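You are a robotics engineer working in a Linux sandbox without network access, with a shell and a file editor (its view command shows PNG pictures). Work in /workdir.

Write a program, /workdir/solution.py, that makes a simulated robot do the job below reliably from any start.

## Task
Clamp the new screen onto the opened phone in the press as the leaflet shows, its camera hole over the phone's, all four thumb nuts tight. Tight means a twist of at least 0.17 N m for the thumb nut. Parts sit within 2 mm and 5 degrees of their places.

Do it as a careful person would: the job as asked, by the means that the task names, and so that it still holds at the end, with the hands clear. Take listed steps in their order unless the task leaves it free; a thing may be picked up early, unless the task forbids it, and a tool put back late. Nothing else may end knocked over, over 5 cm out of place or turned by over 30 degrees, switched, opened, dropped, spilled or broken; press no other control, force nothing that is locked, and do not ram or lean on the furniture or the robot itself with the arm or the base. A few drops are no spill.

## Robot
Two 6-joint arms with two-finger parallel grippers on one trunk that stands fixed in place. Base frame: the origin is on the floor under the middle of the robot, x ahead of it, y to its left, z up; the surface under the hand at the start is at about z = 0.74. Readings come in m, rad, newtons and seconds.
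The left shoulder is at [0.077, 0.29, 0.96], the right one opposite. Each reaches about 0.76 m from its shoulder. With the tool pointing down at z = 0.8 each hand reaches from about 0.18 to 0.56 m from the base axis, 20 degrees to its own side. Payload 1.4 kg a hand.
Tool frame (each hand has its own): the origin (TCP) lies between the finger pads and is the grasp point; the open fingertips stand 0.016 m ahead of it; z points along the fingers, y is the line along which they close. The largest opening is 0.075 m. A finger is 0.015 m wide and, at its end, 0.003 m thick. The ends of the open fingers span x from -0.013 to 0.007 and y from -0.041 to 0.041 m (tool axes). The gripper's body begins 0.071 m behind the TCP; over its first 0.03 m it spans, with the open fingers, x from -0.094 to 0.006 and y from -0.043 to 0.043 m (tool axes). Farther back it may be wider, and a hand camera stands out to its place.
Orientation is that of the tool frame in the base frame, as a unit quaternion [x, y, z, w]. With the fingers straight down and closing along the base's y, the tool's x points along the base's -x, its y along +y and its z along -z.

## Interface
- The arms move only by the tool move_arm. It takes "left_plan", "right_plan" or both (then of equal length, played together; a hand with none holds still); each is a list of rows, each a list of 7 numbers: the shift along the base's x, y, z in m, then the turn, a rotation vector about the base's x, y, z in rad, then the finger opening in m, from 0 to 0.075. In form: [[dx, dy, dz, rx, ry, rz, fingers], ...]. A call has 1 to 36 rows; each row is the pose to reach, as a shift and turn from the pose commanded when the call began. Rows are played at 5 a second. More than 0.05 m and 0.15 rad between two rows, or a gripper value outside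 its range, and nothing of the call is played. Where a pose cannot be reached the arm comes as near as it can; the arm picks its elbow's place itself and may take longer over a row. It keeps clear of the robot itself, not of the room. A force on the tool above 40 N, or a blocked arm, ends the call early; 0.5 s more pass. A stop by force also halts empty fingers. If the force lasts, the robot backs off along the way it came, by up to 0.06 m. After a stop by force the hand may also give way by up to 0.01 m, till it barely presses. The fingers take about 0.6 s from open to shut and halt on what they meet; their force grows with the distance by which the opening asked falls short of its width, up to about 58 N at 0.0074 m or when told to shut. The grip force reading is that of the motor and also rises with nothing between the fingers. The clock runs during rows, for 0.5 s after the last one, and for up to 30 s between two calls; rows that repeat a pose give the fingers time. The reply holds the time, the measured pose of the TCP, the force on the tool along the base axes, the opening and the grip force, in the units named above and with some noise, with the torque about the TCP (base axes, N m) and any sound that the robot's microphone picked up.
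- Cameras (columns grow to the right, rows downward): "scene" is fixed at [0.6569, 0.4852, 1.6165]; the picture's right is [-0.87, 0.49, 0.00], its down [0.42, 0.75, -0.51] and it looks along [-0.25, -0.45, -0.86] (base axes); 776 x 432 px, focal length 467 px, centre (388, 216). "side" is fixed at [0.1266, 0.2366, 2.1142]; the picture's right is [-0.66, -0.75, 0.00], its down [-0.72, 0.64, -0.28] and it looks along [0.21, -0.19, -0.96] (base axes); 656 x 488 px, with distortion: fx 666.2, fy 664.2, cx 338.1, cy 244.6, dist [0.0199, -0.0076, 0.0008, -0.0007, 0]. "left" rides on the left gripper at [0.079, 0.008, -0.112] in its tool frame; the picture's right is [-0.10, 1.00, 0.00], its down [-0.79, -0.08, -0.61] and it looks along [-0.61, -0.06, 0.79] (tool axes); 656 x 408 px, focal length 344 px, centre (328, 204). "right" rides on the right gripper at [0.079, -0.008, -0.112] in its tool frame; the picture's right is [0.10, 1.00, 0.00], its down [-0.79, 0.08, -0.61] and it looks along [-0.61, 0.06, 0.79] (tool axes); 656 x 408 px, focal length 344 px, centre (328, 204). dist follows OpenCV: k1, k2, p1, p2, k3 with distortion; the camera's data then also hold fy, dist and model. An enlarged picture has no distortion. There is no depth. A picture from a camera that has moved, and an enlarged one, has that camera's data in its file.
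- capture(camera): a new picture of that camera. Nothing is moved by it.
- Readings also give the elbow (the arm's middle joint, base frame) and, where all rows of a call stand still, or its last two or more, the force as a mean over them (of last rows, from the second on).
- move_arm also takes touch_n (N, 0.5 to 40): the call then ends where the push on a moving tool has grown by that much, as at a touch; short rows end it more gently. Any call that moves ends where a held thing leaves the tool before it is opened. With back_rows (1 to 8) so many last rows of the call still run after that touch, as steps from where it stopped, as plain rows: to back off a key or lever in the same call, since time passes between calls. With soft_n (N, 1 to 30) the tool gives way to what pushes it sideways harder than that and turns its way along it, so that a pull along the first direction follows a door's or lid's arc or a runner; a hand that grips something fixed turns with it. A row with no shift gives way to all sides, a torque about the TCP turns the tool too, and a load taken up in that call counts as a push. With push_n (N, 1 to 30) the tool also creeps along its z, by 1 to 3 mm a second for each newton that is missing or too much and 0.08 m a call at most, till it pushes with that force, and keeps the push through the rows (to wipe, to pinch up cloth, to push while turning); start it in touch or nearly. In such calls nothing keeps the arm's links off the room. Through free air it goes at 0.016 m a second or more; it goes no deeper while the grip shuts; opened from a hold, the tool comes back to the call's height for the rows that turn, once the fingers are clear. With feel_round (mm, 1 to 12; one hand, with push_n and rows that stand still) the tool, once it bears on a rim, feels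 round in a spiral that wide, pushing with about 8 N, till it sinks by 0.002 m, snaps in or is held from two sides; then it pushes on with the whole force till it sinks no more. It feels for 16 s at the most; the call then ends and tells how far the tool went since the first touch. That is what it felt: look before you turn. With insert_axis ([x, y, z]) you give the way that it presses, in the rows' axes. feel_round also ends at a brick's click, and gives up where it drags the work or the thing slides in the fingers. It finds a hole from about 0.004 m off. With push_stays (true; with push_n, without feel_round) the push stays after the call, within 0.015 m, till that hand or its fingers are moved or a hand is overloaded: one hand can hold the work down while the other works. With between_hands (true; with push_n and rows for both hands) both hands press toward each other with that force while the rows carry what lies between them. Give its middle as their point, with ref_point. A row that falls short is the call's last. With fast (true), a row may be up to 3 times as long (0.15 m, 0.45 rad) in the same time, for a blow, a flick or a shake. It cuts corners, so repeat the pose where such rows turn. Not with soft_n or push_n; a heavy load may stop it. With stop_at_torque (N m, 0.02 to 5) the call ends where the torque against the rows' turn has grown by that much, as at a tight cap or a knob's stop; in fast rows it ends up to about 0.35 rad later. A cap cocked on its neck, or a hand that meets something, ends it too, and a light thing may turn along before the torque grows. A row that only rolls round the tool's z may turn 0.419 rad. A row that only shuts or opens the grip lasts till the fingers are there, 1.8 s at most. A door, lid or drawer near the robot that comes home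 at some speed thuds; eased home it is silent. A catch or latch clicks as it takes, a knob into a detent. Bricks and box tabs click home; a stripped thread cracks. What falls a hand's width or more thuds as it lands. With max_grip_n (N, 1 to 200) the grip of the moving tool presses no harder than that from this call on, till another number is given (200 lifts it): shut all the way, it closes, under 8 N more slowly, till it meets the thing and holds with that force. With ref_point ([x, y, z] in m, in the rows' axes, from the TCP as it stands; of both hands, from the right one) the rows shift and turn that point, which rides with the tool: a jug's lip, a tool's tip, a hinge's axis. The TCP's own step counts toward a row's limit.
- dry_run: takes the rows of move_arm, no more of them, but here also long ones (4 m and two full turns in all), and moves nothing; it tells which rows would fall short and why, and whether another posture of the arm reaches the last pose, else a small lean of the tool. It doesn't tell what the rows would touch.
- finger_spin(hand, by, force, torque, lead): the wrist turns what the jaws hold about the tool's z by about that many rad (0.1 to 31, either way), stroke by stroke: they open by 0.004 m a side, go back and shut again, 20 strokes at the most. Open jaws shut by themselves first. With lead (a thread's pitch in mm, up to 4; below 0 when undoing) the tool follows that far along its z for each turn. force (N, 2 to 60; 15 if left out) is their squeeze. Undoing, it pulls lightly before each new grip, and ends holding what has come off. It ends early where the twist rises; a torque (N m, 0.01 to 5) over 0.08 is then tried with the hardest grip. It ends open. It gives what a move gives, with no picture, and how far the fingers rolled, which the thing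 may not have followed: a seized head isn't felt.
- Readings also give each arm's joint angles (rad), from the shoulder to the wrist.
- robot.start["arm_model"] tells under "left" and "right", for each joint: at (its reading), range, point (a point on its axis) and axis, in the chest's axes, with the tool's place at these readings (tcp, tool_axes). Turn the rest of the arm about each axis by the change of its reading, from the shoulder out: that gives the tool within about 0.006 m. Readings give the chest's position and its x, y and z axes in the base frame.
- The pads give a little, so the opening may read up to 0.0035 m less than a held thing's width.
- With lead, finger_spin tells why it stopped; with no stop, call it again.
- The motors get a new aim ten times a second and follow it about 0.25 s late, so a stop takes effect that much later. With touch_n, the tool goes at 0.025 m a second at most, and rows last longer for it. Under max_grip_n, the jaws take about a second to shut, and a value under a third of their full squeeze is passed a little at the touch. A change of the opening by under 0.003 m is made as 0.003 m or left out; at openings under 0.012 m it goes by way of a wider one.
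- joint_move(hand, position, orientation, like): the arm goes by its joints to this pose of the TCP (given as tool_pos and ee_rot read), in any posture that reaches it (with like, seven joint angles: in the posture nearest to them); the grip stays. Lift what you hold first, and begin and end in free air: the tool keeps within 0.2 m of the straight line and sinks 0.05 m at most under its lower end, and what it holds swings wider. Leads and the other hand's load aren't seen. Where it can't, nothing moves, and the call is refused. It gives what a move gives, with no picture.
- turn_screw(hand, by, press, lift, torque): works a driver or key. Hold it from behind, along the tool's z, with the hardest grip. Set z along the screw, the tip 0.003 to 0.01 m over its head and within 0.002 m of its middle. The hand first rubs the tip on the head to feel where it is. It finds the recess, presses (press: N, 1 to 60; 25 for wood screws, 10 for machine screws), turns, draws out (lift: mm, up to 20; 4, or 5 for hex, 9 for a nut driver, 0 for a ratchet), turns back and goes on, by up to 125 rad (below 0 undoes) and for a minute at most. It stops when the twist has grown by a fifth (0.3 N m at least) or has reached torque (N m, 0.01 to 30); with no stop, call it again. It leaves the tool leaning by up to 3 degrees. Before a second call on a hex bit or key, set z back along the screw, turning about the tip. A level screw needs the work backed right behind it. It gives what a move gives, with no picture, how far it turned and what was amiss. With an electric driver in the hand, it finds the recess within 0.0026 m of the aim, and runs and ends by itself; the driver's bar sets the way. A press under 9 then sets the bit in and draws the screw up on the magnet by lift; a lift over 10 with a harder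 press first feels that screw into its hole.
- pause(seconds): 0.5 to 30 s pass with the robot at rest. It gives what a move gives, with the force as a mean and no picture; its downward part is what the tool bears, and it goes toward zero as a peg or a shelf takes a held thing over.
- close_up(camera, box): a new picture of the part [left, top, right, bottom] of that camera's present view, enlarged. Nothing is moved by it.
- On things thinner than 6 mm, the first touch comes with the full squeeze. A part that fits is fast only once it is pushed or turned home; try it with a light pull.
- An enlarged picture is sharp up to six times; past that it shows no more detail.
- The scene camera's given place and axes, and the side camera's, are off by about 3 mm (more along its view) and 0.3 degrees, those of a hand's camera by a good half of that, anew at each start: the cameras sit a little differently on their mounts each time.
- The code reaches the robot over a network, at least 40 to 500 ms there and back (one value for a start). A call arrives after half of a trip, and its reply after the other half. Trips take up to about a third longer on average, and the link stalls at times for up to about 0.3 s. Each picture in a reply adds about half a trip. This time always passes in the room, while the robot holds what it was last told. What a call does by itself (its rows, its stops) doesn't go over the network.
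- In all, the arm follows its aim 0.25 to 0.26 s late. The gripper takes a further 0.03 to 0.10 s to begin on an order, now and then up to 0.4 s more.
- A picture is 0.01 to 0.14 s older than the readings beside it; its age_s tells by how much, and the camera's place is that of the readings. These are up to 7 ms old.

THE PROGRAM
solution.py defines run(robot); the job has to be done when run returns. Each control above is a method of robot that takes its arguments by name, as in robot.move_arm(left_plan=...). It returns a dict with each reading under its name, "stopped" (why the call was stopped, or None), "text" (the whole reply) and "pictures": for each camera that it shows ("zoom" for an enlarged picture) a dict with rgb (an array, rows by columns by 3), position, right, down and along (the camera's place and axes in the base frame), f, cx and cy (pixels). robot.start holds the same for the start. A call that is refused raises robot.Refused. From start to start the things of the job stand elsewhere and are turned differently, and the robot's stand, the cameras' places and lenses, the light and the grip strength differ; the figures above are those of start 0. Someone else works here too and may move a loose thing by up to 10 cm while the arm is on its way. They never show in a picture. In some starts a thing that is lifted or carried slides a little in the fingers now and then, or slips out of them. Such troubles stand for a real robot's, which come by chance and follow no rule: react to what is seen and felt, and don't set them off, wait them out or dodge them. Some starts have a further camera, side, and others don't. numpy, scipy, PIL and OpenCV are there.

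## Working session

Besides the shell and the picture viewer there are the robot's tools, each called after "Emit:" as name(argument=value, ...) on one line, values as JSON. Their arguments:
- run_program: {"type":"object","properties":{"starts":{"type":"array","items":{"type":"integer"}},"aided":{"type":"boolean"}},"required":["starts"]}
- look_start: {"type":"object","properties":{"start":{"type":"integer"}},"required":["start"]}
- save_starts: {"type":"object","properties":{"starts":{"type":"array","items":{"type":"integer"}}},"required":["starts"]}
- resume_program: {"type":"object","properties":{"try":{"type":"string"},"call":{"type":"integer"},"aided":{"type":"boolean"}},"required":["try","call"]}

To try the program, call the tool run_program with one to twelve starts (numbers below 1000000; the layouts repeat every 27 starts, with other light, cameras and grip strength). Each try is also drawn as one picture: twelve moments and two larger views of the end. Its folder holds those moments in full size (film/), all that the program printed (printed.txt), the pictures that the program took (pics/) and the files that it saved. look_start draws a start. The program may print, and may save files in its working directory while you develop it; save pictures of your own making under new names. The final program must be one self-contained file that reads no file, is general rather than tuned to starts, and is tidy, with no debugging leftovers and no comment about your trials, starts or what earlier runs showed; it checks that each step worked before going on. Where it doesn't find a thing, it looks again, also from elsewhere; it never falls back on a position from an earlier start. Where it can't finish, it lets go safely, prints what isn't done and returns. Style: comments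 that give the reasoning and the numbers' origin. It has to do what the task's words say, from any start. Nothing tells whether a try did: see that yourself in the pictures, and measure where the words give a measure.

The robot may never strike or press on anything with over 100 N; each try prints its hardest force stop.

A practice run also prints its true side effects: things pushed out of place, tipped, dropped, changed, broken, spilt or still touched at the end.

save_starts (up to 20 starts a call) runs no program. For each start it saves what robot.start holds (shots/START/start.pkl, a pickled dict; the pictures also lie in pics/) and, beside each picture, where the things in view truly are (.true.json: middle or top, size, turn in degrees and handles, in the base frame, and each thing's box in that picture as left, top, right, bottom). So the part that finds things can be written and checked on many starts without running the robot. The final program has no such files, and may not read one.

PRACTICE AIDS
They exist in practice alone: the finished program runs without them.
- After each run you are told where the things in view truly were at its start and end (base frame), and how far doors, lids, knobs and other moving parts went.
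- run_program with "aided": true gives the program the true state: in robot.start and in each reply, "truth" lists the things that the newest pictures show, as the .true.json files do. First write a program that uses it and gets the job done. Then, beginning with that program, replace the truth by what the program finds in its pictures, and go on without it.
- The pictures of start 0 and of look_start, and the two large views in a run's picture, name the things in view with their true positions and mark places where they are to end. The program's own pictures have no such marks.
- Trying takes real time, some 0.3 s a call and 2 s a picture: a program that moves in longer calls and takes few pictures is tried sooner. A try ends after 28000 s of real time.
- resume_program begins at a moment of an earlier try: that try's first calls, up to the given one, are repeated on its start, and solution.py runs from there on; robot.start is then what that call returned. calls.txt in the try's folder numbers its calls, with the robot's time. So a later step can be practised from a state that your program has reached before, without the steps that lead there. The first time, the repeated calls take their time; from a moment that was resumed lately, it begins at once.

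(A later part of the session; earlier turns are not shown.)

```bash
cd /workdir; cat src/e_bench.py
```

```text
# ------------------------------------------------------------------------------------------------ the bench

# The turn after which each thing looks the same (0: any turn).
PERIOD = {'bed': np.pi, 'pad': np.pi, 'plate': np.pi, 'phone': 2 * np.pi, 'screen': 2 * np.pi, 'nut': 0,
          'parts tray': np.pi, 'phone tray': np.pi, 'upturned phone': np.pi, 'upturned screen': np.pi}
COUNTS = {'bed': 1, 'parts tray': 1, 'phone tray': 1, 'screen': 1, 'phone': 1, 'plate': 1, 'pad': 1, 'nut': 4}
BACKS = {'phone': 'upturned phone', 'screen': 'upturned screen'}       # what they become by falling on their faces
RIVALS = {'screen': 'phone', 'parts tray': 'phone tray', 'phone tray': 'parts tray',       # look-alikes
          'upturned phone': 'phone', 'upturned screen': 'screen'}
WORK_AREA = np.array([(.20, -.55), (.74, .55)])        # the part of the table that the arms can work on
# The share of its outline that has to show for a thing to count as found anywhere, and as seen where it is
# expected.  A thing in full view gives 0.8 to 1; the best match in clutter gives up to 0.7.
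FOUND, SEEN = .75, .60
SURE = 1.3                                # the merit (see judge) that clutter does not reach; a thing in full view has 1.4 to 1.9

# How a thing may lie: its lift off the ground (mm), the doubts in its place (mm) and turn (degrees), the draws
# that a search needs for them, and a handicap, since with more freedom a fit is always a little better.
LIES = {'standing': (0, (4, 4, .2), (.1, .1, 3), 60, 0),
        'flat': (0, (4, 4, 1.5), (1, 1, 3), 60, 0),
        'propped': (8, (4, 4, 7), (5, 5, 3), 120, .08),
        'leaning': (20, (10, 10, 12), (22, 22, 7), 1500, .12),
        'tumbled': (0, (4, 4, 3), (12, 12, 15), 16, .06)}


class Thing(Body):
    def __init__(self, kind, pose):
        super().__init__(MODELS[kind], pose)
        self.kind, self.seat = kind, pose if kind == 'bed' else None      # the seat is its pose once it is in the press
        self.low = np.min([solid.low for solid in self.solids], 0)
        self.high = np.max([solid.high for solid in self.solids], 0)

    @property
    def askew(self):
        """Whether it has fallen so that it leans or lies wrong way up; on the phone the screen may tilt by 12 degrees."""
        return self.pose.tilt > 15 * DEG

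    def loosen(self, shift, angle):
        """Lets fit() move the thing that far (mm, degrees) on its support."""
        if self.kind == 'bed':              # all else is measured from it
            return self.expect(self.pose)
        if self.seat:                       # guides and studs hold it there, but a nut goes down as it is turned
            rise = shift if self.kind == 'nut' else .2
            return self.expect(self.seat, spread(np.array([.4, .4, rise]), np.array([.1, .1, .2])))
        yaw = .01 if self.kind == 'nut' else angle
        if self.askew:
            return self.expect(self.pose, spread(shift, np.array([2 * angle, 2 * angle, yaw]), self.pose.R))
        # Trays and nuts stand flat; the flat parts may lie on an edge or on each other.
        rise, tilt = (.3, .1) if self.kind in ('nut', 'parts tray', 'phone tray') else (.7 * shift, angle)
        self.expect(self.pose, spread(np.array([shift, shift, rise]), np.array([tilt, tilt, yaw])))


class Bench:
    """What is known of the things on the table, and the ways of looking at them."""

    def __init__(self, robot):
        self.robot, self.things = robot, []
        self.upset = set()                  # the kinds of which one may have fallen
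        self.hunches = []                   # what searches have come upon: merit, view and thing
        self.arms = [Arm(robot, 'left'), Arm(robot, 'right')]
        self.scene_camera = Body([], given_pose(robot.start['pictures']['scene']))

    def all(self, kind):
        return [thing for thing in self.things if thing.kind == kind]

    def seated(self, kind):
        return [thing for thing in self.all(kind) if thing.seat]

    def loose(self, kind):
        for thing in self.all(kind):
            if not thing.seat:
                return thing
        raise Trouble(f'no camera shows a loose {kind}')

    def resting(self):
        return [thing for thing in self.things if all(thing is not arm.load for arm in self.arms)]

    @property
    def bed(self):
        if not self.all('bed'):
            raise Trouble('no camera shows the press')
        return self.all('bed')[0]

    def zoom(self, view, points, margin, most):
        """A new picture of the part of a view that holds the points, enlarged `most` times at the most."""
        pixels = np.clip(view.project(points)[0], 0, view.size)
        half = view.size / 2 * np.clip(((np.ptp(pixels, axis=0) + 2 * margin) / view.size).max(), 1 / most, 1)
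        middle = np.clip((pixels.min(0) + pixels.max(0)) / 2, half, view.size - half)
        box = [float(edge) for edge in (*(middle - half), *(middle + half))]
        return View(self.robot.close_up(camera=view.name, box=box)['pictures']['zoom'], view.mount, view.lens)

    # Finding things anywhere on the table.

    def scene_view(self):
        return View(self.robot.capture(camera='scene')['pictures']['scene'], self.scene_camera, name='scene')

    def hand_view(self, arm):
        picture = self.robot.capture(camera=arm.hand)['pictures'][arm.hand]
        return View(picture, Body([], arm.pose), arm.lens, arm.hand)

    def enlarge(self, view, kind, pose):
        """A new, enlarged picture of where a thing may lie."""
        radius = max(solid.radius for solid in MODELS[kind]) + .02
        ring = pose.p + radius * np.array([[np.cos(a), np.sin(a), 0] for a in np.arange(8) * np.pi / 4])
        return self.zoom(view, np.vstack([ring, ring + [0, 0, .03]]), 0, 6 if view.name == 'scene' else 2)

    def floor(self, eye, point, fallen):
        """The height at which the line of sight through a point meets the mat, a tray's floor or the press, or
        for a thing that has `fallen`, any other flat part."""
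        ray = np.array([point - eye])
        hits = [solid.entry(thing.pose.inv()(eye), ray @ thing.pose.R)[0] for thing in self.things for solid in thing.solids
                if (fallen or thing.seat or 'tray' in thing.kind) and solid.hard and min((solid.high - solid.low)[:2]) > .055]
        return max(TABLE, eye[2] + ray[0, 2] * min(hits, default=np.inf))

    def judge(self, view, kind, guess, lie):
        """Fits a thing that seems to be at `guess` and to lie in one of the LIES; returns the merit (0 to 2), and the thing."""
        lift, shift, angle, draws, handicap = LIES[lie]
        eye, sight = view.pose.p, guess.p - view.pose.p
        lowest = min(guess(solid.points)[:, 2].min() for solid in MODELS[kind])
        z = self.floor(eye, guess.p, kind in self.upset) + lift * MM + guess.p[2] - lowest if kind in HOLDS else TABLE
        thing = Thing(kind, Pose(eye + sight * (z - eye[2]) / sight[2], guess.R))
        thing.expect(thing.pose, spread(np.array(shift), np.array(angle)))
        pixel = np.linalg.norm(sight) / view.f
        # The screen is drawn 1 % nearer, so that it hides the phone under it even if its height is misjudged.
        others = [Body(other.solids, Pose(other.pose.p + .01 * (eye - other.pose.p) * (other.kind == 'screen'), other.pose.R))
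                  for other in self.resting() if 'tray' not in other.kind]
        seek(view, thing, [thing], others, min(pixel / (1.2 * MM), 1), draws)
        outline = fit(view, [thing], others, (3, 1.5))
        thing.presence = presence(outline, [thing], outline.whole / 3 * (kind != 'plate'))
        return thing.presence + support(outline, [thing]) - handicap, thing

    def identify(self, view, kind, guess):
        """The best that judge() gives for the ways in which a thing may be turned and lie."""
        turns = (0, np.pi) if PERIOD[kind] > np.pi else (0, np.pi / 2) if 'tray' in kind else (0,)
        guesses = [guess @ flat(0, 0, 0, yaw) for yaw in turns]
        lies = ['propped'] + ['flat'] * (kind != 'screen') if kind in HOLDS and kind != 'nut' else ['standing']
        results = [self.judge(view, kind, pose, lie) for pose in guesses for lie in lies]
        if kind in self.upset and kind == 'nut':
            centre = Pose([0, 0, 9 * MM])
            for tilt, headings in [(180, 1), (135, 8), (90, 8), (45, 8)]:
                results += [self.judge(view, kind, guess @ centre @ flat(0, 0, 0, 2 * np.pi * k / headings)
                                       @ Pose(R=turn([0, tilt * DEG, 0])) @ centre.inv(), 'tumbled') for k in range(headings)]
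        elif kind in self.upset and max(merit for merit, _ in results) < 1.6:
            results += [self.judge(view, kind, pose, 'leaning') for pose in guesses]
        return max(results, key=lambda result: result[0])

    def wanted(self, view, kind, point):
        """Whether a thing of this kind is missing, and no known thing explains what a view shows at a point."""
        taken = [(thing, .02) for thing in self.all(kind)]
        if kind == 'plate' and not self.seated('screen'):       # the phone's battery and board look like its handle
            taken += [(thing, .05) for thing in self.all('phone')]
        sight = (point - view.pose.p) / np.linalg.norm(point - view.pose.p)
        return kind in self.missing() and all(np.linalg.norm(np.cross(sight, thing.pose.p - point)) > near for thing, near in taken)

    def find(self, view, kind):
        """Searches a view for the missing things of a kind, and checks each guess in an enlarged picture."""
        z = TABLE + {'screen': 11, 'bed': 0, 'parts tray': 0, 'phone tray': 0}.get(kind, 4) * MM
        for guess in sweep(view, MODELS[kind], *WORK_AREA, z, PERIOD[kind], COUNTS.get(kind, 1) + 3):
            if self.wanted(view, kind, guess.p):
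                near = self.enlarge(view, kind, guess)
                merit, thing = self.identify(near, kind, guess)
                if thing.presence > FOUND and (kind not in RIVALS or self.identify(near, RIVALS[kind], thing.pose)[0] < merit):
                    # The screen's hole is 15 % of its outline; if that may be hidden, its ends may be mixed up.
                    self.hunches.append((merit - .5 * (kind == 'screen' and thing.presence < .9), near, thing))
                    self.trust(SURE + .2)           # with that good a match, the other guesses need no check
        self.trust(SURE)

    def trust(self, least):
        """Takes the best hunches for what is missing, down to that merit."""
        for merit, view, thing in sorted(self.hunches, key=lambda hunch: -hunch[0]):
            if merit > least and self.wanted(view, thing.kind, thing.pose.p):
                if thing.kind == 'bed':
                    # A camera's place is least certain along its view; the bed's size in the picture corrects that.
                    view.mount.expect(view.mount.pose, spread(np.array([.01, .01, 6]), .001, view.pose.R))
                    fit(view, [thing], self.resting(), (3, 1.5))
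                    view.mount.doubt = None
                    # Both of the bed's ends look alike; the leaflet has the camera holes at the far one.
                    thing = Thing('bed', flat(*thing.pose.p[:2], TABLE, wrap(thing.pose.yaw, np.pi)))
                self.things.append(thing)

    def follow_bed(self, view):
        """The bed stands loose too: if it has been pushed, what is in it has gone along."""
        old = self.bed
        self.things.remove(old)
        self.find(view, 'bed')
        self.things += [old] * ('bed' in self.missing())
        for thing in self.things:
            if thing.seat and thing is not self.bed:
                thing.pose = thing.seat = self.bed.pose @ old.pose.inv() @ thing.seat

    def missing(self):
        kinds = [kind for kind, count in COUNTS.items() if len(self.all(kind) + self.all(BACKS.get(kind))) < count]
        return kinds + [BACKS[kind] for kind in kinds if BACKS.get(kind) in self.upset]

    def survey(self, view):
        for kind in self.missing():
            self.find(view, kind)

    def is_seated(self, view, thing):
        """Whether a view shows a part where it belongs in the press."""
        thing.loosen(1.5, .7)
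        others = [other for other in self.things if other is not thing]
        return presence(fit(self.enlarge(view, thing.kind, thing.seat), [thing], others), [thing]) > FOUND

    # Seeing where a hand is.

    def calibrate(self, arm):
        """Measures where the hand's camera sits, which is told only to 2 mm, from the fingertips in its picture."""
        picture = self.robot.close_up(camera=arm.hand, box=[164, 90, 492, 294])['pictures']['zoom']
        camera = Body([], arm.given_lens, spread(2.5, .15))
        view, tips = View(picture, camera), Body(fingers(WIDE_OPEN, 'dark'), Pose())
        seek(view, camera, [tips], draws=60)
        if support(fit(view, [tips], (), (3, 1.5, 1.5), 2), [tips]) > .4:
            arm.lens = camera.pose

    def look(self, arm, target=None, focus=(), wide=1):
        """Takes a picture from the hand and fits the held part, the hand itself and the things around it.

        The picture is enlarged on the things in `focus`.  The target is sought over a wider range than the
        others, and everything `wide` times as far as usual.  Returns the things that show."""
        arm.wait()
        if arm.load:
            arm.load.pose = arm.pose @ arm.grip
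        if focus:
            whole = View(self.robot.start['pictures'][arm.hand], Body([], arm.pose), arm.lens, arm.hand)
            view = self.zoom(whole, np.vstack([thing.pose(solid.points) for thing in focus for solid in thing.solids]), 45, 2)
        else:
            view = self.hand_view(arm)
        hand, scale = view.mount, 200 / view.f          # searches run on pictures shrunk to a focal length of 200 px
        hiding, shown = [Rider(fingers(arm.width) + GRIPPER_BODY, hand)], []
        if arm.load:
            # The fingers fix the part sideways; it can slide between them and pivot about their line.  They hide
            # a nut's width, which alone would tell its distance, so that stays as it was grasped.
            slide = np.array([2.5 * wide, .6, .1 if arm.load.kind == 'nut' else 2.5 * wide])
            arm.load.expect(hand.pose @ arm.grip, spread(slide, np.array([1, 3, 1]) * wide, hand.pose.R @ SIGHT))
            seek(view, arm.load, [arm.load], hiding, scale, 100 * wide)
            if presence(fit(view, [arm.load], hiding, (3, 1.5, 1.5)), [arm.load]) > SEEN:
                arm.grip, shown = hand.pose.inv() @ arm.load.pose, [arm.load]
            hiding.append(Rider(arm.load.solids, hand, arm.grip))
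        things = [thing for thing in self.resting() if np.linalg.norm(thing.pose.p - hand.pose.p) < .40]
        if things:
            causes = arm.causes(arm.read)
            doubt = wide * np.linalg.cholesky(causes @ arm.doubt @ causes.T + spread(1.5, .4) ** 2)
            hand.expect(hand.pose, doubt)
            for thing in things:
                thing.loosen(1.5, .7)
            seek(view, hand, things, hiding, scale, 200 * wide)
            if target:
                hand.doubt = None
                target.loosen(4 * wide, 2.5 * wide)
                seek(view, target, [target], hiding + [thing for thing in things if thing is not target], scale, 100 * wide)
                hand.doubt = doubt
            outline = fit(view, things, hiding, (4, 2, 1.5))
            if support(outline, things) > .35:          # one thing alone may fit by chance, but not all together
                arm.learn(hand.pose, hand.covariance)
                shown += [thing for thing in things if presence(outline, [thing]) > SEEN]
        for thing in things:
            if thing not in shown:
                thing.pose = thing.prior
        if arm.load:
            arm.load.pose = arm.pose @ arm.grip
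        return shown
```

```bash
cd /workdir; cat src/f_plans.py
```

```text
# -------------------------------------------------------------------------------------------------- planning

def grasp_pose(lean, along, tip):
    """The tool over a part: its fingertips `along` from the middle, their lowest corner `tip` above the underside."""
    return Pose([along - 10 * MM * np.sin(lean), 0, tip + FINGERTIP * np.cos(lean) + HALF_TIP * abs(np.sin(lean))],
                leaning(0, lean))


class Hold:
    """How a kind of part is taken by its sides (sizes in mm, force in N).

    The press is too far off for fingers that point straight down, so they lean, and keep that lean while they
    hold the part.  Each grasp has a cost, since a strong lean gives a poor view and an end gives a poor hold."""

    def __init__(self, kind, width, height, tip, shifts, force):
        self.width, self.height, self.tip, self.shifts, self.force = width * MM, height * MM, tip * MM, shifts, force
        self.skin = skin([solid for solid in MODELS[kind] if solid.hard], 6 * MM)
        self.turns = [flat(0, 0, 0, yaw) for yaw in np.arange(0, 2 * np.pi - 1e-6, PERIOD[kind] or 15 * DEG)]
        choices = [(flip, lean, along) for flip in ((0, np.pi) if len(self.turns) == 1 else (0,))
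                   for lean in range(0, 50, 4) for along in shifts]
        self.grasps = [flat(0, 0, 0, flip) @ grasp_pose(lean * DEG, along * MM, tip * MM) for flip, lean, along in choices]
        self.costs = np.array([(lean / 36) ** 4 + (along / 43) ** 2 for _, lean, along in choices])

    def fits(self, opening):
        """Whether shut fingers are on the part's sides; the pads give by up to 3.5 mm."""
        return -4.5 * MM < opening - self.width < 1.5 * MM


LEANS = np.arange(-32, 45, 4) * DEG         # beyond these the gripper's body or its camera would meet the table
SHIFTS = (-36, -24, -12, 0, 12, 24)
HOLDS = {'pad': Hold('pad', 59.6, 8, 0, SHIFTS, 25),
         'phone': Hold('phone', 59, 9, 0, SHIFTS, 30),
         'screen': Hold('screen', 59.9, 3, 0, SHIFTS, 30),
         'plate': Hold('plate', 13.7, 36, 18, (-12, 0), 40),
         'nut': Hold('nut', 23.6, 15, 2.5, (0,), 25),
         'upturned phone': Hold('upturned phone', 59, 9, 0, SHIFTS, 30),
         'upturned screen': Hold('upturned screen', 59.9, 3, 0, SHIFTS, 30)}
ROOMS = {2 * MM: 2.5, 5 * MM: .7, 8 * MM: .2, 12 * MM: 0}      # free space beside the fingers, and its cost
REGRASP = 1.5                                                  # the cost of setting a part down on the way


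def gap(points, things, limit=15 * MM):
    """How near the points come to the things, if nearer than `limit`."""
    least = limit
    for thing in things:
        local = thing.pose.inv()(points)
        local = local[((local > thing.low - limit) & (local < thing.high + limit)).all(1)]
        for solid in thing.solids if len(local) else ():
            near = local[((local > solid.low - least) & (local < solid.high + least)).all(1)]
            if solid.hard and len(near):
                least = min(least, solid.distance(near).min())
    return least


def room_at(tool, hold, others):
    """The free space beside each finger; none if the hand is in the way of something.

    The fingertips are meant to end on what the part lies on, so they are tried a little higher, the more so
    where they close on a slope; and 3 mm farther ahead and back, since the camera judges that direction worst."""
    free, ahead = 0, np.cross(tool.R[:, 1], [0, 0, 3 * MM])
    if tool(BODY_SKIN)[:, 2].min() > TABLE + RIM + 3 * MM:
        for room in ROOMS:
            points = tool.raised(2 * MM + abs(tool.R[2, 1]) * (room + 3 * MM))(hand_skin(hold.width + 2 * room))
            if gap(np.vstack([points + ahead, points - ahead]), [other for other in others if 'tray' not in other.kind], MM) <= 0:
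                break
            free = room
    return free


class Stop:
    """The best way for an arm to take or leave a part at `pose` with a grasp, among the part's alike `turns`."""

    def __init__(self, arm, hold, grasp, pose, others, turns=None):
        self.cost = np.inf
        options = [(max(arm.strain(arm.reading_for((pose @ alike @ grasp).raised(lift))) for lift in (0, .03)), alike)
                   for alike in turns or hold.turns]
        for strain, alike in sorted(options, key=lambda option: option[0]):
            if strain < self.cost:
                room = room_at(pose @ alike @ grasp, hold, others)
                if room and strain + ROOMS[room] < self.cost:
                    self.cost, self.pose = strain + ROOMS[room], pose @ alike
                    self.opening = hold.width + room        # half of the room inside the fingers, half outside


def mat_spots(bench, period):
    """Poses on the free mat, which lies 0.13 to 0.38 m before the bed, turned by up to `period`."""
    return [flat(bench.bed.pose.p[0] - back, y, TABLE, yaw) for back in (.20, .24, .28)
            for y in np.arange(-.30, .31, .06) for yaw in np.arange(0, period or 1e-6, 20 * DEG)]


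def plan_relief(bench, arm, kind, grasp, attitude=Pose()):
    """The best Stop on the mat for a part that an arm holds with a grasp and is to leave in an attitude."""
    hold, others = HOLDS[kind], bench.resting()
    attitude = attitude.raised(-attitude(hold.skin)[:, 2].min())
    poses = [spot @ flat(0, 0, 0, yaw) @ attitude for spot in mat_spots(bench, 0) for yaw in np.arange(0, 360, 20) * DEG]
    tools = [pose @ grasp for pose in poses]
    costs = np.array([arm.strain(tool) + np.linalg.norm(tool.p - arm.pose.p) for tool in tools])
    if attitude.tilt > 45 * DEG:            # it will have to be turned further from there, which takes a strong lean
        costs += np.max([[arm.strain(Pose(tool.p, leaning(tool.heading, lean))) for tool in tools] for lean in LEANS[[0, -1]]], 0)
    for k in np.argsort(costs):
        if costs[k] < np.inf and gap(poses[k](hold.skin), others, .03) > .025:
            stop = Stop(arm, hold, grasp, poses[k], others, [Pose()])
            if stop.cost < np.inf:
                return stop
    raise Trouble(f'there is no room to put the {kind} down')


def askew_grasps(thing):
    """Grasps for a part that leans or has tumbled, each with its cost.

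    The fingers close across it as usual, but slope a fifth less than it does.  That takes the upper finger
    well past the edge even if the ground stops the lower one."""
    hold, gripped = HOLDS[thing.kind], thing.solids[0]
    for yaw in np.arange(0, 360, 15 if thing.kind == 'nut' else 180) * DEG:
        pose = thing.pose @ flat(0, 0, 0, yaw)
        slope = np.arcsin(pose.R[2, 1])
        axes = turn([0, 0, pose.heading]) @ turn([.8 * slope, 0, 0])
        depth = min(gripped.high[2] - gripped.centre[2], 5 * MM) + .1 * abs(slope) * hold.width
        for along in hold.shifts if thing.kind != 'nut' or abs(slope) < 8 * DEG else ():
            frame = Pose(pose([along * MM, 0, gripped.centre[2]]) - depth * axes[:, 2], axes)
            for lean in LEANS:
                yield thing.pose.inv() @ frame @ grasp_pose(lean, 0, 0), (along / 43) ** 2 + (lean - .2) ** 2


def plan_righting(bench, thing):
    """The arm, grasp and two Stops that lay a part that is askew on the mat, as nearly upright as one move can.

    It turns by the difference between two leans, 76 degrees at the most, and settles the last 15 by itself.
    So a nut that is upside down is first laid on its side."""
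    hold, others = HOLDS[thing.kind], [other for other in bench.things if other is not thing]
    rests = {0: 0, 90 * DEG: 5, 180 * DEG: 10} if thing.kind == 'nut' else {0: 0}       # tilts at rest, and their costs
    ways = []
    for grasp, cost in askew_grasps(thing):
        attitudes = [Pose(R=leaning(0, lean) @ grasp.R.T) for lean in LEANS]
        ends = [(worse + 4 * abs(attitude.tilt - tilt), attitude) for attitude in attitudes
                for tilt, worse in rests.items() if abs(attitude.tilt - tilt) < 20 * DEG]
        for arm in bench.arms if ends else ():
            start = Stop(arm, hold, grasp, thing.pose, others, [Pose()])
            end_cost, attitude = min(ends, key=lambda end: end[0])
            ways.append((cost + start.cost + end_cost, arm, grasp, start, attitude))
    if all(way[0] == np.inf for way in ways):
        raise Trouble(f'no hand gets at the fallen {thing.kind}')
    _, arm, grasp, start, attitude = ways[np.argmin([way[0] for way in ways] + bench.whims(len(ways)))]
    return arm, grasp, start, plan_relief(bench, arm, thing.kind, grasp, attitude)


END_GRIP, PAST_UPRIGHT = 48 * MM, 110 * DEG       # for turning a part over: how far from its middle it is held, and its tilt


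def toppling(spot, hold, grasp):
    """Poses of the tool that lay a part on its other face at `spot`.

    At first it stands on its free end, past upright.  As it is lowered it pivots between the fingertips."""
    grip, lean = Pose([END_GRIP, 0, hold.height / 2]), np.arctan2(grasp.R[0, 2], -grasp.R[2, 2])
    foot, tools = spot @ Pose([63 * MM, 0, 0]), []
    for share in np.linspace(0, 1, 8):
        part = foot @ Pose(R=turn([0, -PAST_UPRIGHT - share * (np.pi - PAST_UPRIGHT), 0])) @ Pose([63 * MM, 0, -hold.height])
        tools.append(part @ grip @ Pose(R=turn([0, share * (lean + 150 * DEG), 0])) @ grip.inv() @ grasp)
    return tools


def plan_turning(bench, thing):
    """The arm, grasp, first Stop and spot on the mat for turning a part over; the fingers first lean far back."""
    hold, others = HOLDS[thing.kind], [other for other in bench.things if other is not thing]
    spots, points, ways = mat_spots(bench, 2 * np.pi), hand_skin(WIDE_OPEN), []
    spots = [spot for spot in spots if gap(spot(hold.skin), others, .03) > .025]
    for arm in bench.arms:
        for grasp in (grasp_pose(lean, END_GRIP, 0) for lean in LEANS[:3]):
            start, tools = Stop(arm, hold, grasp, thing.pose, others), toppling(Pose(), hold, grasp)
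            p, R = np.array([tool.p for tool in tools]), np.array([tool.R for tool in tools])
            ways += [(start.cost + arm.strain(Pose(spot(p), spot.R @ R)).max() + np.linalg.norm(spot.p - thing.pose.p),
                      arm, grasp, start, spot) for spot in spots]
    for cost, arm, grasp, start, spot in sorted(ways, key=lambda way: way[0]):
        if cost < np.inf and all(gap(tool(points), others) > 10 * MM for tool in toppling(spot, hold, grasp)):
            return arm, grasp, start, spot
    raise Trouble(f'no hand can turn the {thing.kind} over')


def plan(bench, thing, goal, aside=False):
    """The first move of the cheapest way to bring a thing to `goal`: the arm, the grasp, and its two Stops.

    Where no arm can do it in one move, or the thing has to go `aside` first, the way leads over the mat."""
    hold, others = HOLDS[thing.kind], [other for other in bench.things if other is not thing]
    ways = [(arm, grasp) for arm in bench.arms for grasp in hold.grasps]
    starts = [Stop(arm, hold, grasp, thing.pose, others) for arm, grasp in ways]
    ends = [Stop(arm, hold, grasp, goal, others) for arm, grasp in ways]
    own = np.tile(hold.costs, 2) + bench.whims(len(ways))
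    start, end = (np.array([stop.cost for stop in stops]) for stops in (starts, ends))
    spots = mat_spots(bench, PERIOD[thing.kind])
    lying = [[spot @ alike for alike in hold.turns] for spot in spots]
    p, R = np.array([[pose.p for pose in row] for row in lying]), np.array([[pose.R for pose in row] for row in lying])
    strains = np.array([arm.strain(Pose(p + R @ grasp.p, R @ grasp.R)).min(1) for arm, grasp in ways])
    strains[strains > 1] = np.inf           # there the readings' error is not yet known
    detour = np.array([np.linalg.norm(spot.p - thing.pose.p) + np.linalg.norm(spot.p - goal.p) for spot in spots])
    while True:
        # What it costs to finish from each spot: first in one move, then in one or two.
        rest = (strains + (own + end)[:, None]).min(0) + REGRASP + detour
        rest = np.minimum(rest, (strains + (own + (strains + rest).min(1))[:, None]).min(0) + REGRASP + detour)
        totals = np.c_[strains + rest, end + (np.inf if aside else 0)] + (own + start)[:, None]
        way, spot = np.unravel_index(totals.argmin(), totals.shape)
        if totals[way, spot] == np.inf:
            raise Trouble(f'no arm can bring the {thing.kind} to its place')
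        arm, grasp = ways[way]
        if spot == len(spots):
            return arm, grasp, starts[way], ends[way], True
        stop = Stop(arm, hold, grasp, spots[spot], others)
        if stop.cost < np.inf and gap(stop.pose(hold.skin), others, .03) > .025:
            return arm, grasp, starts[way], stop, False
        strains[:, spot] = np.inf


STROKE_OPENING = 37 * MM                    # between two strokes the fingers clear a nut by 6.5 mm a side
HEADINGS = np.arange(176, -177, -8) * DEG   # clockwise, as seen from above


def plan_strokes(bench, nut, longest):
    """The arm, grasp and first and last heading for a stroke that turns a nut on its stud, up to `longest` degrees."""
    others, points, strokes = [other for other in bench.things if other is not nut], hand_skin(STROKE_OPENING), []
    for arm in bench.arms:
        for lean in range(0, 50, 4):
            grasp, run = grasp_pose(lean * DEG, 0, 3.5 * MM), []
            for heading in HEADINGS:
                tool = flat(*nut.seat.p[:2], TABLE + NUT_DOWN, heading) @ grasp
                strain = max(arm.strain(arm.reading_for(tool.raised(lift))) for lift in (0, .03))
                if strain < 1.5 and gap(tool(points), others, 3 * MM) > 2.5 * MM:
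                    run = run[-(longest // 8):] + [(heading, strain)]
                    headings, strains = np.array(run).T
                    strokes.append((len(run) - 2 * (lean / 36) ** 4 - strains.max(), arm, grasp, headings[0], heading))
                else:
                    run = []
    if not any(first - last > 20 * DEG for *_, first, last in strokes):
        raise Trouble('no arm can turn a nut')
    return max(strokes, key=lambda stroke: stroke[0])[1:]
```

```bash
cd /workdir; cat src/g_job.py
```

```text
# -------------------------------------------------------------------------------------------------- handling

NO_PUSH = np.zeros(3)


class Handler(Bench):
    """Takes parts and puts them down."""

    def __init__(self, robot):
        super().__init__(robot)
        self.handled = None                 # the thing that is being worked on
        self.failures = 0                   # how often the present step has failed

    def whims(self, count):
        """Random extra costs for that many ways, so that a step that keeps failing is tried in other ways."""
        draws = np.random.default_rng(self.failures).gumbel(size=count)
        return .1 * max(self.failures - 1, 0) * (draws.max() - draws)

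    def travel(self, arm, goal):
        """Goes up, across and down to `goal`, no higher than needed: a part that slips out should not fall far."""
        points, start, things = hand_skin(arm.opening), arm.pose, self.resting()
        if arm.load:
            points = np.vstack([points, arm.grip(HOLDS[arm.load.kind].skin)])
        for z in TABLE + np.arange(.02, .2, .012):
            up, over = (pose.raised(max(z - pose.p[2], 0)) for pose in (start, goal))
            if all(pose(points)[:, 2].min() > TABLE + 15 * MM and gap(pose(points), things) > 14 * MM
                   for pose in [up] + arm.line(up, over, .015)):
                break
        if up.p[2] > start.p[2]:
            arm.move(up, step=.012)
        if np.linalg.norm(goal.p - start.p) > .1:
            arm.latest = np.zeros(6)
        arm.move(over)
        if over.p[2] > goal.p[2]:
            arm.move(goal, step=.012)

    def park(self, arm):
        if np.linalg.norm(arm.pose.p - arm.rest.p) > .05:
            self.travel(arm, arm.rest)

    def take_turn(self, arm):
        for other in self.arms:
            if other is not arm:
                self.park(other)

    def see(self, arm, thing, zoom=True):
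        """Looks from the hand, and makes sure that the thing and the held part show about where they are expected."""
        wanted = [thing] + [arm.load] * bool(arm.load)
        target = thing if thing.kind == 'nut' or not thing.seat else None
        for focus, wide in [(wanted if zoom else (), 1), ((), 2)]:
            shown = self.look(arm, target, focus, wide)
            shown += [self.bed] * any(part.seat for part in shown)
            lost = [part.kind for part in wanted if part not in shown]
            if not lost:
                return
        raise Trouble(f'the {arm.hand} camera does not show the {lost[0]} where it was')

    def vantage(self, tool):
        """Back along the fingers from a tool pose: safe even if the hand is 20 mm off, and with a wide view."""
        pose = tool @ Pose([.015, 0, -.11])
        return pose.raised(max(TABLE + .12 - pose.p[2], 0))

    def study(self, arm, thing):
        """Looks at a thing from a vantage, and then from close by with the fingertips 17 mm higher than the studs."""
        hold, over = HOLDS['pad'], flat(*thing.pose.p[:2], TABLE + .045)
        grasp = min(zip(hold.grasps, hold.costs), key=lambda way: way[1] + arm.strain(over @ way[0]))[0]
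        self.take_turn(arm)
        self.travel(arm, self.vantage(over @ grasp))
        self.see(arm, thing, zoom=False)
        self.travel(arm, over.raised(.03) @ grasp)
        self.see(arm, thing)

    def planned(self, planner, thing, *more):
        """A plan for a thing.  Seen from afar, it may seem to be in a tighter spot than it is."""
        try:
            return planner(self, thing, *more)
        except Trouble:
            self.study(min(self.arms, key=lambda arm: np.linalg.norm(arm.base - thing.pose.p)), thing)
            return planner(self, thing, *more)

    def pick(self, arm, thing, grasp, stop):
        def above(more):
            """The tool with its fingertips that far over the part, square to the line along which they close."""
            tool = thing.pose @ grasp
            up = np.cross(np.cross(tool.R[:, 1], [0, 0, 1]), tool.R[:, 1])
            return Pose(tool.p + (hold.height - hold.tip + 8 * MM * askew + more) * up / np.linalg.norm(up), tool.R)

        hold, askew = HOLDS[thing.kind], thing.askew
        self.handled, thing.pose = thing, stop.pose
        self.take_turn(arm)
        arm.opening = min(stop.opening, WIDE_OPEN)
        self.travel(arm, self.vantage(thing.pose @ grasp))
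        self.see(arm, thing, zoom=False)
        self.travel(arm, above(.02))
        self.see(arm, thing)
        for _ in range(3):
            arm.move(above(4 * MM), step=.006)
            arm.settle(above(4 * MM), 1.2 * MM, rise=.4)
            self.see(arm, thing)
            off, across = arm.pose.minus(above(4 * MM)), arm.pose.R[:, 1]
            miss = np.linalg.norm([off[:3] @ across, .5 * off[:3] @ np.cross(across, [0, 0, 1]), *.03 * off[3:]])
            if miss < 1.5 * MM:
                break
        log('  over', d6(off))  #dev
        if miss > 4 * MM:
            raise Trouble(f'the {arm.hand} hand does not get over the {thing.kind}')
        tool = thing.pose @ grasp
        if hold.tip and not askew:
            arm.move(tool, step=.004)
            arm.settle(tool, 1.2 * MM, rise=1)
        else:
            trays = self.all('parts tray') + self.all('phone tray')
            if abs(across[2]) > .2:         # the ground stops the lower finger; closer to the part it gets farther
                arm.touch_down(tool)
                arm.set_fingers(hold.width + 2 * MM)
            elif any(gap(tool.raised(3 * MM)(hand_skin(arm.opening + more * MM)), trays) <= 0 for more in (-6, 0, 6)):
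                # A tray's rim is under a finger: the fingers go down to it, then closer to the part, then on.
                lowest = tool(hand_skin(arm.opening))[:, 2].min()
                arm.move(tool.raised(max(TABLE + RIM - 1.5 * MM - lowest, 0)), step=.004, push=NO_PUSH)
                arm.set_fingers(hold.width + 2 * MM)
            arm.touch_down(tool)
            if arm.pose.p[2] < tool.p[2] - 2.5 * MM and not askew:      # nothing was under the fingertips to stop them
                arm.move(tool, step=.004)
                arm.settle(tool, 1.2 * MM, rise=1)
        arm.set_fingers(0, hold.force)
        log('  closed', mm([arm.width]), d6(arm.pose.minus(tool)), arm.force)  #dev
        if not hold.fits(arm.width):
            raise Trouble(f'the fingers did not close on the {thing.kind}')
        arm.load, arm.grip = thing, grasp.inv()
        if askew:                           # the hand may have stopped short, but the fingers centre and square the part
            lies, middle = arm.pose.inv() @ thing.pose, thing.solids[0].centre
            axes = turn(np.cross(lies.R @ (grasp.R[:, 1] * [1, 1, 0]), [0, 1, 0])) @ lies.R
            arm.grip = Pose(lies(middle) * [1, 0, 1] - axes @ middle, axes)
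        if thing.kind == 'pad':             # it is squeezed narrower, and would else seem farther from the camera
            thing.solids = pad(arm.width / MM + .5)
        arm.move(arm.pose.raised(.02), step=.005)
        if thing not in self.look(arm, focus=[thing]) and thing not in self.look(arm, wide=2):
            raise Trouble(f'the {thing.kind} does not show in the fingers')
        log('  grip', d6(arm.grip.inv().minus(grasp)))  #dev

    def release(self, arm, opening):
        thing = arm.load
        thing.pose = arm.pose @ arm.grip
        arm.set_fingers(opening)
        arm.load, thing.solids = None, MODELS[thing.kind]
        arm.move(arm.pose.raised(.025), step=.006)

    def put_down(self, arm, stop):
        thing = arm.load
        self.travel(arm, stop.pose.raised(.02) @ arm.grip.inv())
        self.look(arm)
        arm.touch_down(stop.pose @ arm.grip.inv())
        self.release(arm, stop.opening)
        self.handled = None
        if thing.pose.tilt < 45 * DEG:
            thing.pose = flat(*thing.pose.p[:2], TABLE, thing.pose.yaw)

    def hover(self, arm, pose, within):
        """Brings the held part to a pose over the press, by sight."""
        for _ in range(3):
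            arm.move(pose @ arm.grip.inv(), step=.006)
            arm.settle(pose @ arm.grip.inv(), within)
            self.see(arm, self.bed)
            miss = np.linalg.norm(arm.load.pose.minus(pose) * [1, 1, .7, .03, .06, .06])
            if miss < 1.3 * within:
                break
        log('  hover', d6(arm.load.pose.minus(pose)))  #dev
        if miss > 4 * MM:
            raise Trouble(f'the {arm.hand} arm does not get the {arm.load.kind} over its place')

    def slide_in(self, arm, goal):
        """Lays a flat part between the guides, which leave it less room than the arm can hit.

        So it goes in with one corner first and is slid against the guides, which then line it up."""
        side, level = arm.side, goal.p[2] - TABLE
        corner = self.bed.pose @ Pose([-63 * MM, side * 30 * MM, level])

        def tilted(ahead, inward, height, pitch, roll):
            shift = np.array([ahead * MM, -side * inward * MM, GUIDE_TOP - level + height * MM])
            return corner @ Pose(shift, turn([-side * roll * DEG, -pitch * DEG, 0])) @ corner.inv() @ goal

        deep, pitch, roll, down = (-2.8, 3, 6, -1.5) if arm.load.kind == 'screen' else (-7, 5, 10, 0)
        self.travel(arm, tilted(9, 5, 32, pitch, roll) @ arm.grip.inv())
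        self.see(arm, self.bed)
        self.hover(arm, tilted(9, 5, 4, pitch, roll), 1.3 * MM)
        for way, push in [((3, 5, deep, pitch, roll), (0, 0, 0)),
                          ((0, 5, deep, pitch, roll), (-1.5, 0, down)),
                          ((0, 4, deep, 0, roll), (-1.2, 0, down)),
                          ((0, 0, deep, 0, roll), (-.6, 1.5, down)),
                          ((0, 0, deep, 0, 0), (-.4, 1.2, down))]:
            arm.move(tilted(*way) @ arm.grip.inv(), step=.005, push=np.array(push) * [1, side, 1])
            self.see(arm, self.bed)
        return goal

    def thread_on(self, arm, goal):
        """Sets the plate or a nut on the studs, and returns where it seems to belong.

        The hand's camera looks nearly level, and may misjudge the studs' distance by 4 mm.  So the part is rubbed
        lightly to and fro on their tops, along the line of sight, till it sinks."""
        part = arm.load
        top = goal.raised(TABLE + STUD_TOP - goal.p[2] - (4 * MM if part.kind == 'plate' else 0))
        self.travel(arm, top.raised(.02) @ arm.grip.inv())
        self.see(arm, self.bed)
        sight = (top.p - (arm.pose @ arm.lens).p) * [1, 1, 0]
        for rub in [(0, 2, 4), (-4, -2, 0, 2), (4, 2, 0, -2, -4)]:
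            poses = [Pose(top.p + along * MM * sight / np.linalg.norm(sight), top.R) for along in rub]
            self.hover(arm, poses[0].raised(3 * MM), .8 * MM)
            for pose in poses:
                arm.move(pose.raised(-1.5 * MM) @ arm.grip.inv(), step=.0015, push=np.array([0, 0, -.7]))
                log('  rub', d6((arm.pose @ arm.grip).minus(top)), arm.force)  #dev
                if (arm.pose @ arm.grip).p[2] < top.p[2] - 2.7 * MM:
                    return Pose([*(arm.pose @ arm.grip).p[:2], goal.p[2]], goal.R)
            arm.move(arm.pose.raised(6 * MM), step=.003)
        return goal

    def insert(self, arm, stop):
        """Puts the held part into the press, and lets go only when it is seen to be down all round."""
        thing = arm.load
        # How far off and how high (mm) the camera may make it seem; stuck on a stud's step the plate is 5 mm high.
        play, height = {'nut': (6.5, 1.5), 'plate': (3.5, 3.5)}.get(thing.kind, (3, 1.6))
        for _ in range(3):
            if thing.kind in ('nut', 'plate'):
                tool = self.thread_on(arm, stop.pose) @ arm.grip.inv()
            else:
                tool = self.slide_in(arm, stop.pose) @ arm.grip.inv()
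            if not arm.touch_down(tool) or thing.kind == 'plate':
                arm.jiggle(tool)
                arm.touch_down(tool)
            self.see(arm, self.bed)
            miss = thing.pose.p - stop.pose.p
            corners = thing.pose(np.array(CORNERS) @ np.diag(thing.high)[:2])[:, 2] - stop.pose.p[2]
            log('  end', d6(thing.pose.minus(stop.pose)), mm(corners), arm.force, tr(thing.kind)[:1] if thing.kind != 'nut' else '')  #dev
            if np.linalg.norm(miss[:2]) < play * MM and (miss[2] if thing.kind in ('nut', 'plate') else corners.max()) < height * MM:
                break
        else:
            raise Trouble(f'the {thing.kind} does not go down in the press')
        self.release(arm, stop.opening)
        thing.pose = thing.seat = stop.pose
        self.see(arm, thing)
        log('  placed', d6(thing.pose.minus(stop.pose)))  #dev

    def bring(self, thing, goal, aside=False):
        """Brings a part to its place in the press, or for now `aside` to the mat."""
        for _ in range(4):
            arm, grasp, start, end, final = self.planned(plan, thing, goal, aside)
            log('plan', thing.kind, describe((arm, grasp, start, end, final)))  #dev
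            self.pick(arm, thing, grasp, start)
            if final:
                return self.insert(arm, end)
            self.put_down(arm, end)
            if aside:
                return
        raise Trouble(f'no way to the press was found for the {thing.kind}')

    def let_go(self, arm):
        """After a mishap: frees the hand without dropping anything."""
        arm.wait()
        if arm.load and abs(arm.width - HOLDS[arm.load.kind].width) < 6 * MM:
            self.put_down(arm, plan_relief(self, arm, arm.load.kind, arm.grip.inv(), Pose(R=arm.load.pose.R) if arm.load.askew else Pose()))
        elif arm.opening == 0 and arm.width > 3 * MM:
            arm.set_fingers(arm.width + 12 * MM)
        arm.load = None
        if arm.pose.p[2] < TABLE + .09:
            arm.move(arm.pose.raised(.04), step=.008)


class Spanner:
    """A hand that turns a nut on its stud stroke by stroke.  It leans, so it goes round the nut as on a cone."""

    def __init__(self, handler, nut, longest):
        self.handler, self.nut, handler.handled = handler, nut, nut
        self.arm, self.grasp, self.first, self.last = plan_strokes(handler, nut, longest)
        self.heading, self.strokes = self.first, 0
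        log('strokes', self.arm.hand, 'lean %.0f' % (np.arccos(-self.grasp.R[2, 2]) / DEG), dg([self.first, self.last]))  #dev
        handler.take_turn(self.arm)
        self.arm.opening = STROKE_OPENING
        for heading in np.linspace(self.last, self.first, 3):       # the readings' error changes on the way
            handler.travel(self.arm, self.tool(heading).raised(.03))
            self.gauge()
        self.arm.move(self.tool(self.first), step=.006)

    def tool(self, heading):
        return flat(*self.nut.seat.p, heading) @ self.grasp

    def gauge(self):
        """Looks at the nut's height.  Counting turns is more exact, unless the nut has not followed the fingers."""
        self.handler.see(self.arm, self.nut)
        log('  gauge', mm(self.nut.pose.p - self.nut.seat.p), mm([self.nut.seat.p[2] - TABLE]), nut_yaw(self.nut))  #dev
        if abs(self.nut.pose.p[2] - self.nut.seat.p[2]) > .8 * MM:
            self.nut.seat = flat(*self.nut.seat.p[:2], TABLE + np.clip(self.nut.pose.p[2] - TABLE, NUT_DOWN, NUT_SET_ON))

    def swing(self, end, brisk, **options):
        """Goes round to the heading `end`, by 17 or 4 degrees a row; brisk rows start and end gently."""
        count = int(abs(end - self.heading) / (17 if brisk else 4) / DEG) + 1
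        shares = np.linspace(0, 1, count + 1 + brisk)[1:]
        shares -= brisk * np.sin(2 * np.pi * shares) / 12
        whole = self.arm.move(*[self.tool(self.heading + (end - self.heading) * share) for share in shares],
                              step=.15, fast=brisk, **options)
        self.heading = end + wrap((self.arm.pose @ self.grasp.inv()).yaw - end)
        return whole

    def grip(self, force):
        """Shuts the fingers on the nut.  Counting on the readings alone, they would drift off it in time."""
        arm = self.arm
        if force > 30 or self.strokes % 6 == 0:
            self.gauge()
            arm.settle(self.tool(self.first), 2 * MM, rise=1)
        arm.set_fingers(0, force)
        if not HOLDS['nut'].fits(arm.width):
            log('  MISSED', mm([arm.width]), d6(arm.pose.minus(self.tool(self.first))))  #dev
            raise Trouble('the fingers did not close on a nut')

    def stroke(self, most, brisk, force, torque):
        """Grips the nut and turns by `most` at the most.  Returns how far, and whether the nut held against it."""
        arm, nut = self.arm, self.nut
        if self.strokes:
            self.swing(self.first, True)
        self.grip(force)
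        before = arm.pose.minus(self.tool(self.first))  #dev
        whole = self.swing(max(self.last, self.first - most), brisk, push=NO_PUSH, stop_at_torque=torque)
        angle, self.strokes = self.first - self.heading, self.strokes + 1
        if not brisk or not whole or self.strokes % 6 == 1: log('  stroke %.0f' % (angle / DEG), whole, d6(before), 'end', d6(arm.pose.minus(self.tool(self.heading))), mm([arm.width]), _robot[0][arm.hand + '_grip_force'], arm.force, arm.torque * 100, nut_yaw(nut))  #dev
        if not HOLDS['nut'].fits(arm.width):
            raise Trouble('the fingers slipped off a nut')
        nut.seat = nut.seat.raised(max(-PITCH * angle / (2 * np.pi), TABLE + NUT_DOWN - nut.seat.p[2]))
        arm.opening = STROKE_OPENING
        return angle, not whole or arm.torque[2] > .75 * torque       # weak fingers slip before the stop is reached

    def leave(self):
        self.arm.move(self.arm.pose.raised(.025), step=.006)
        self.gauge()
```

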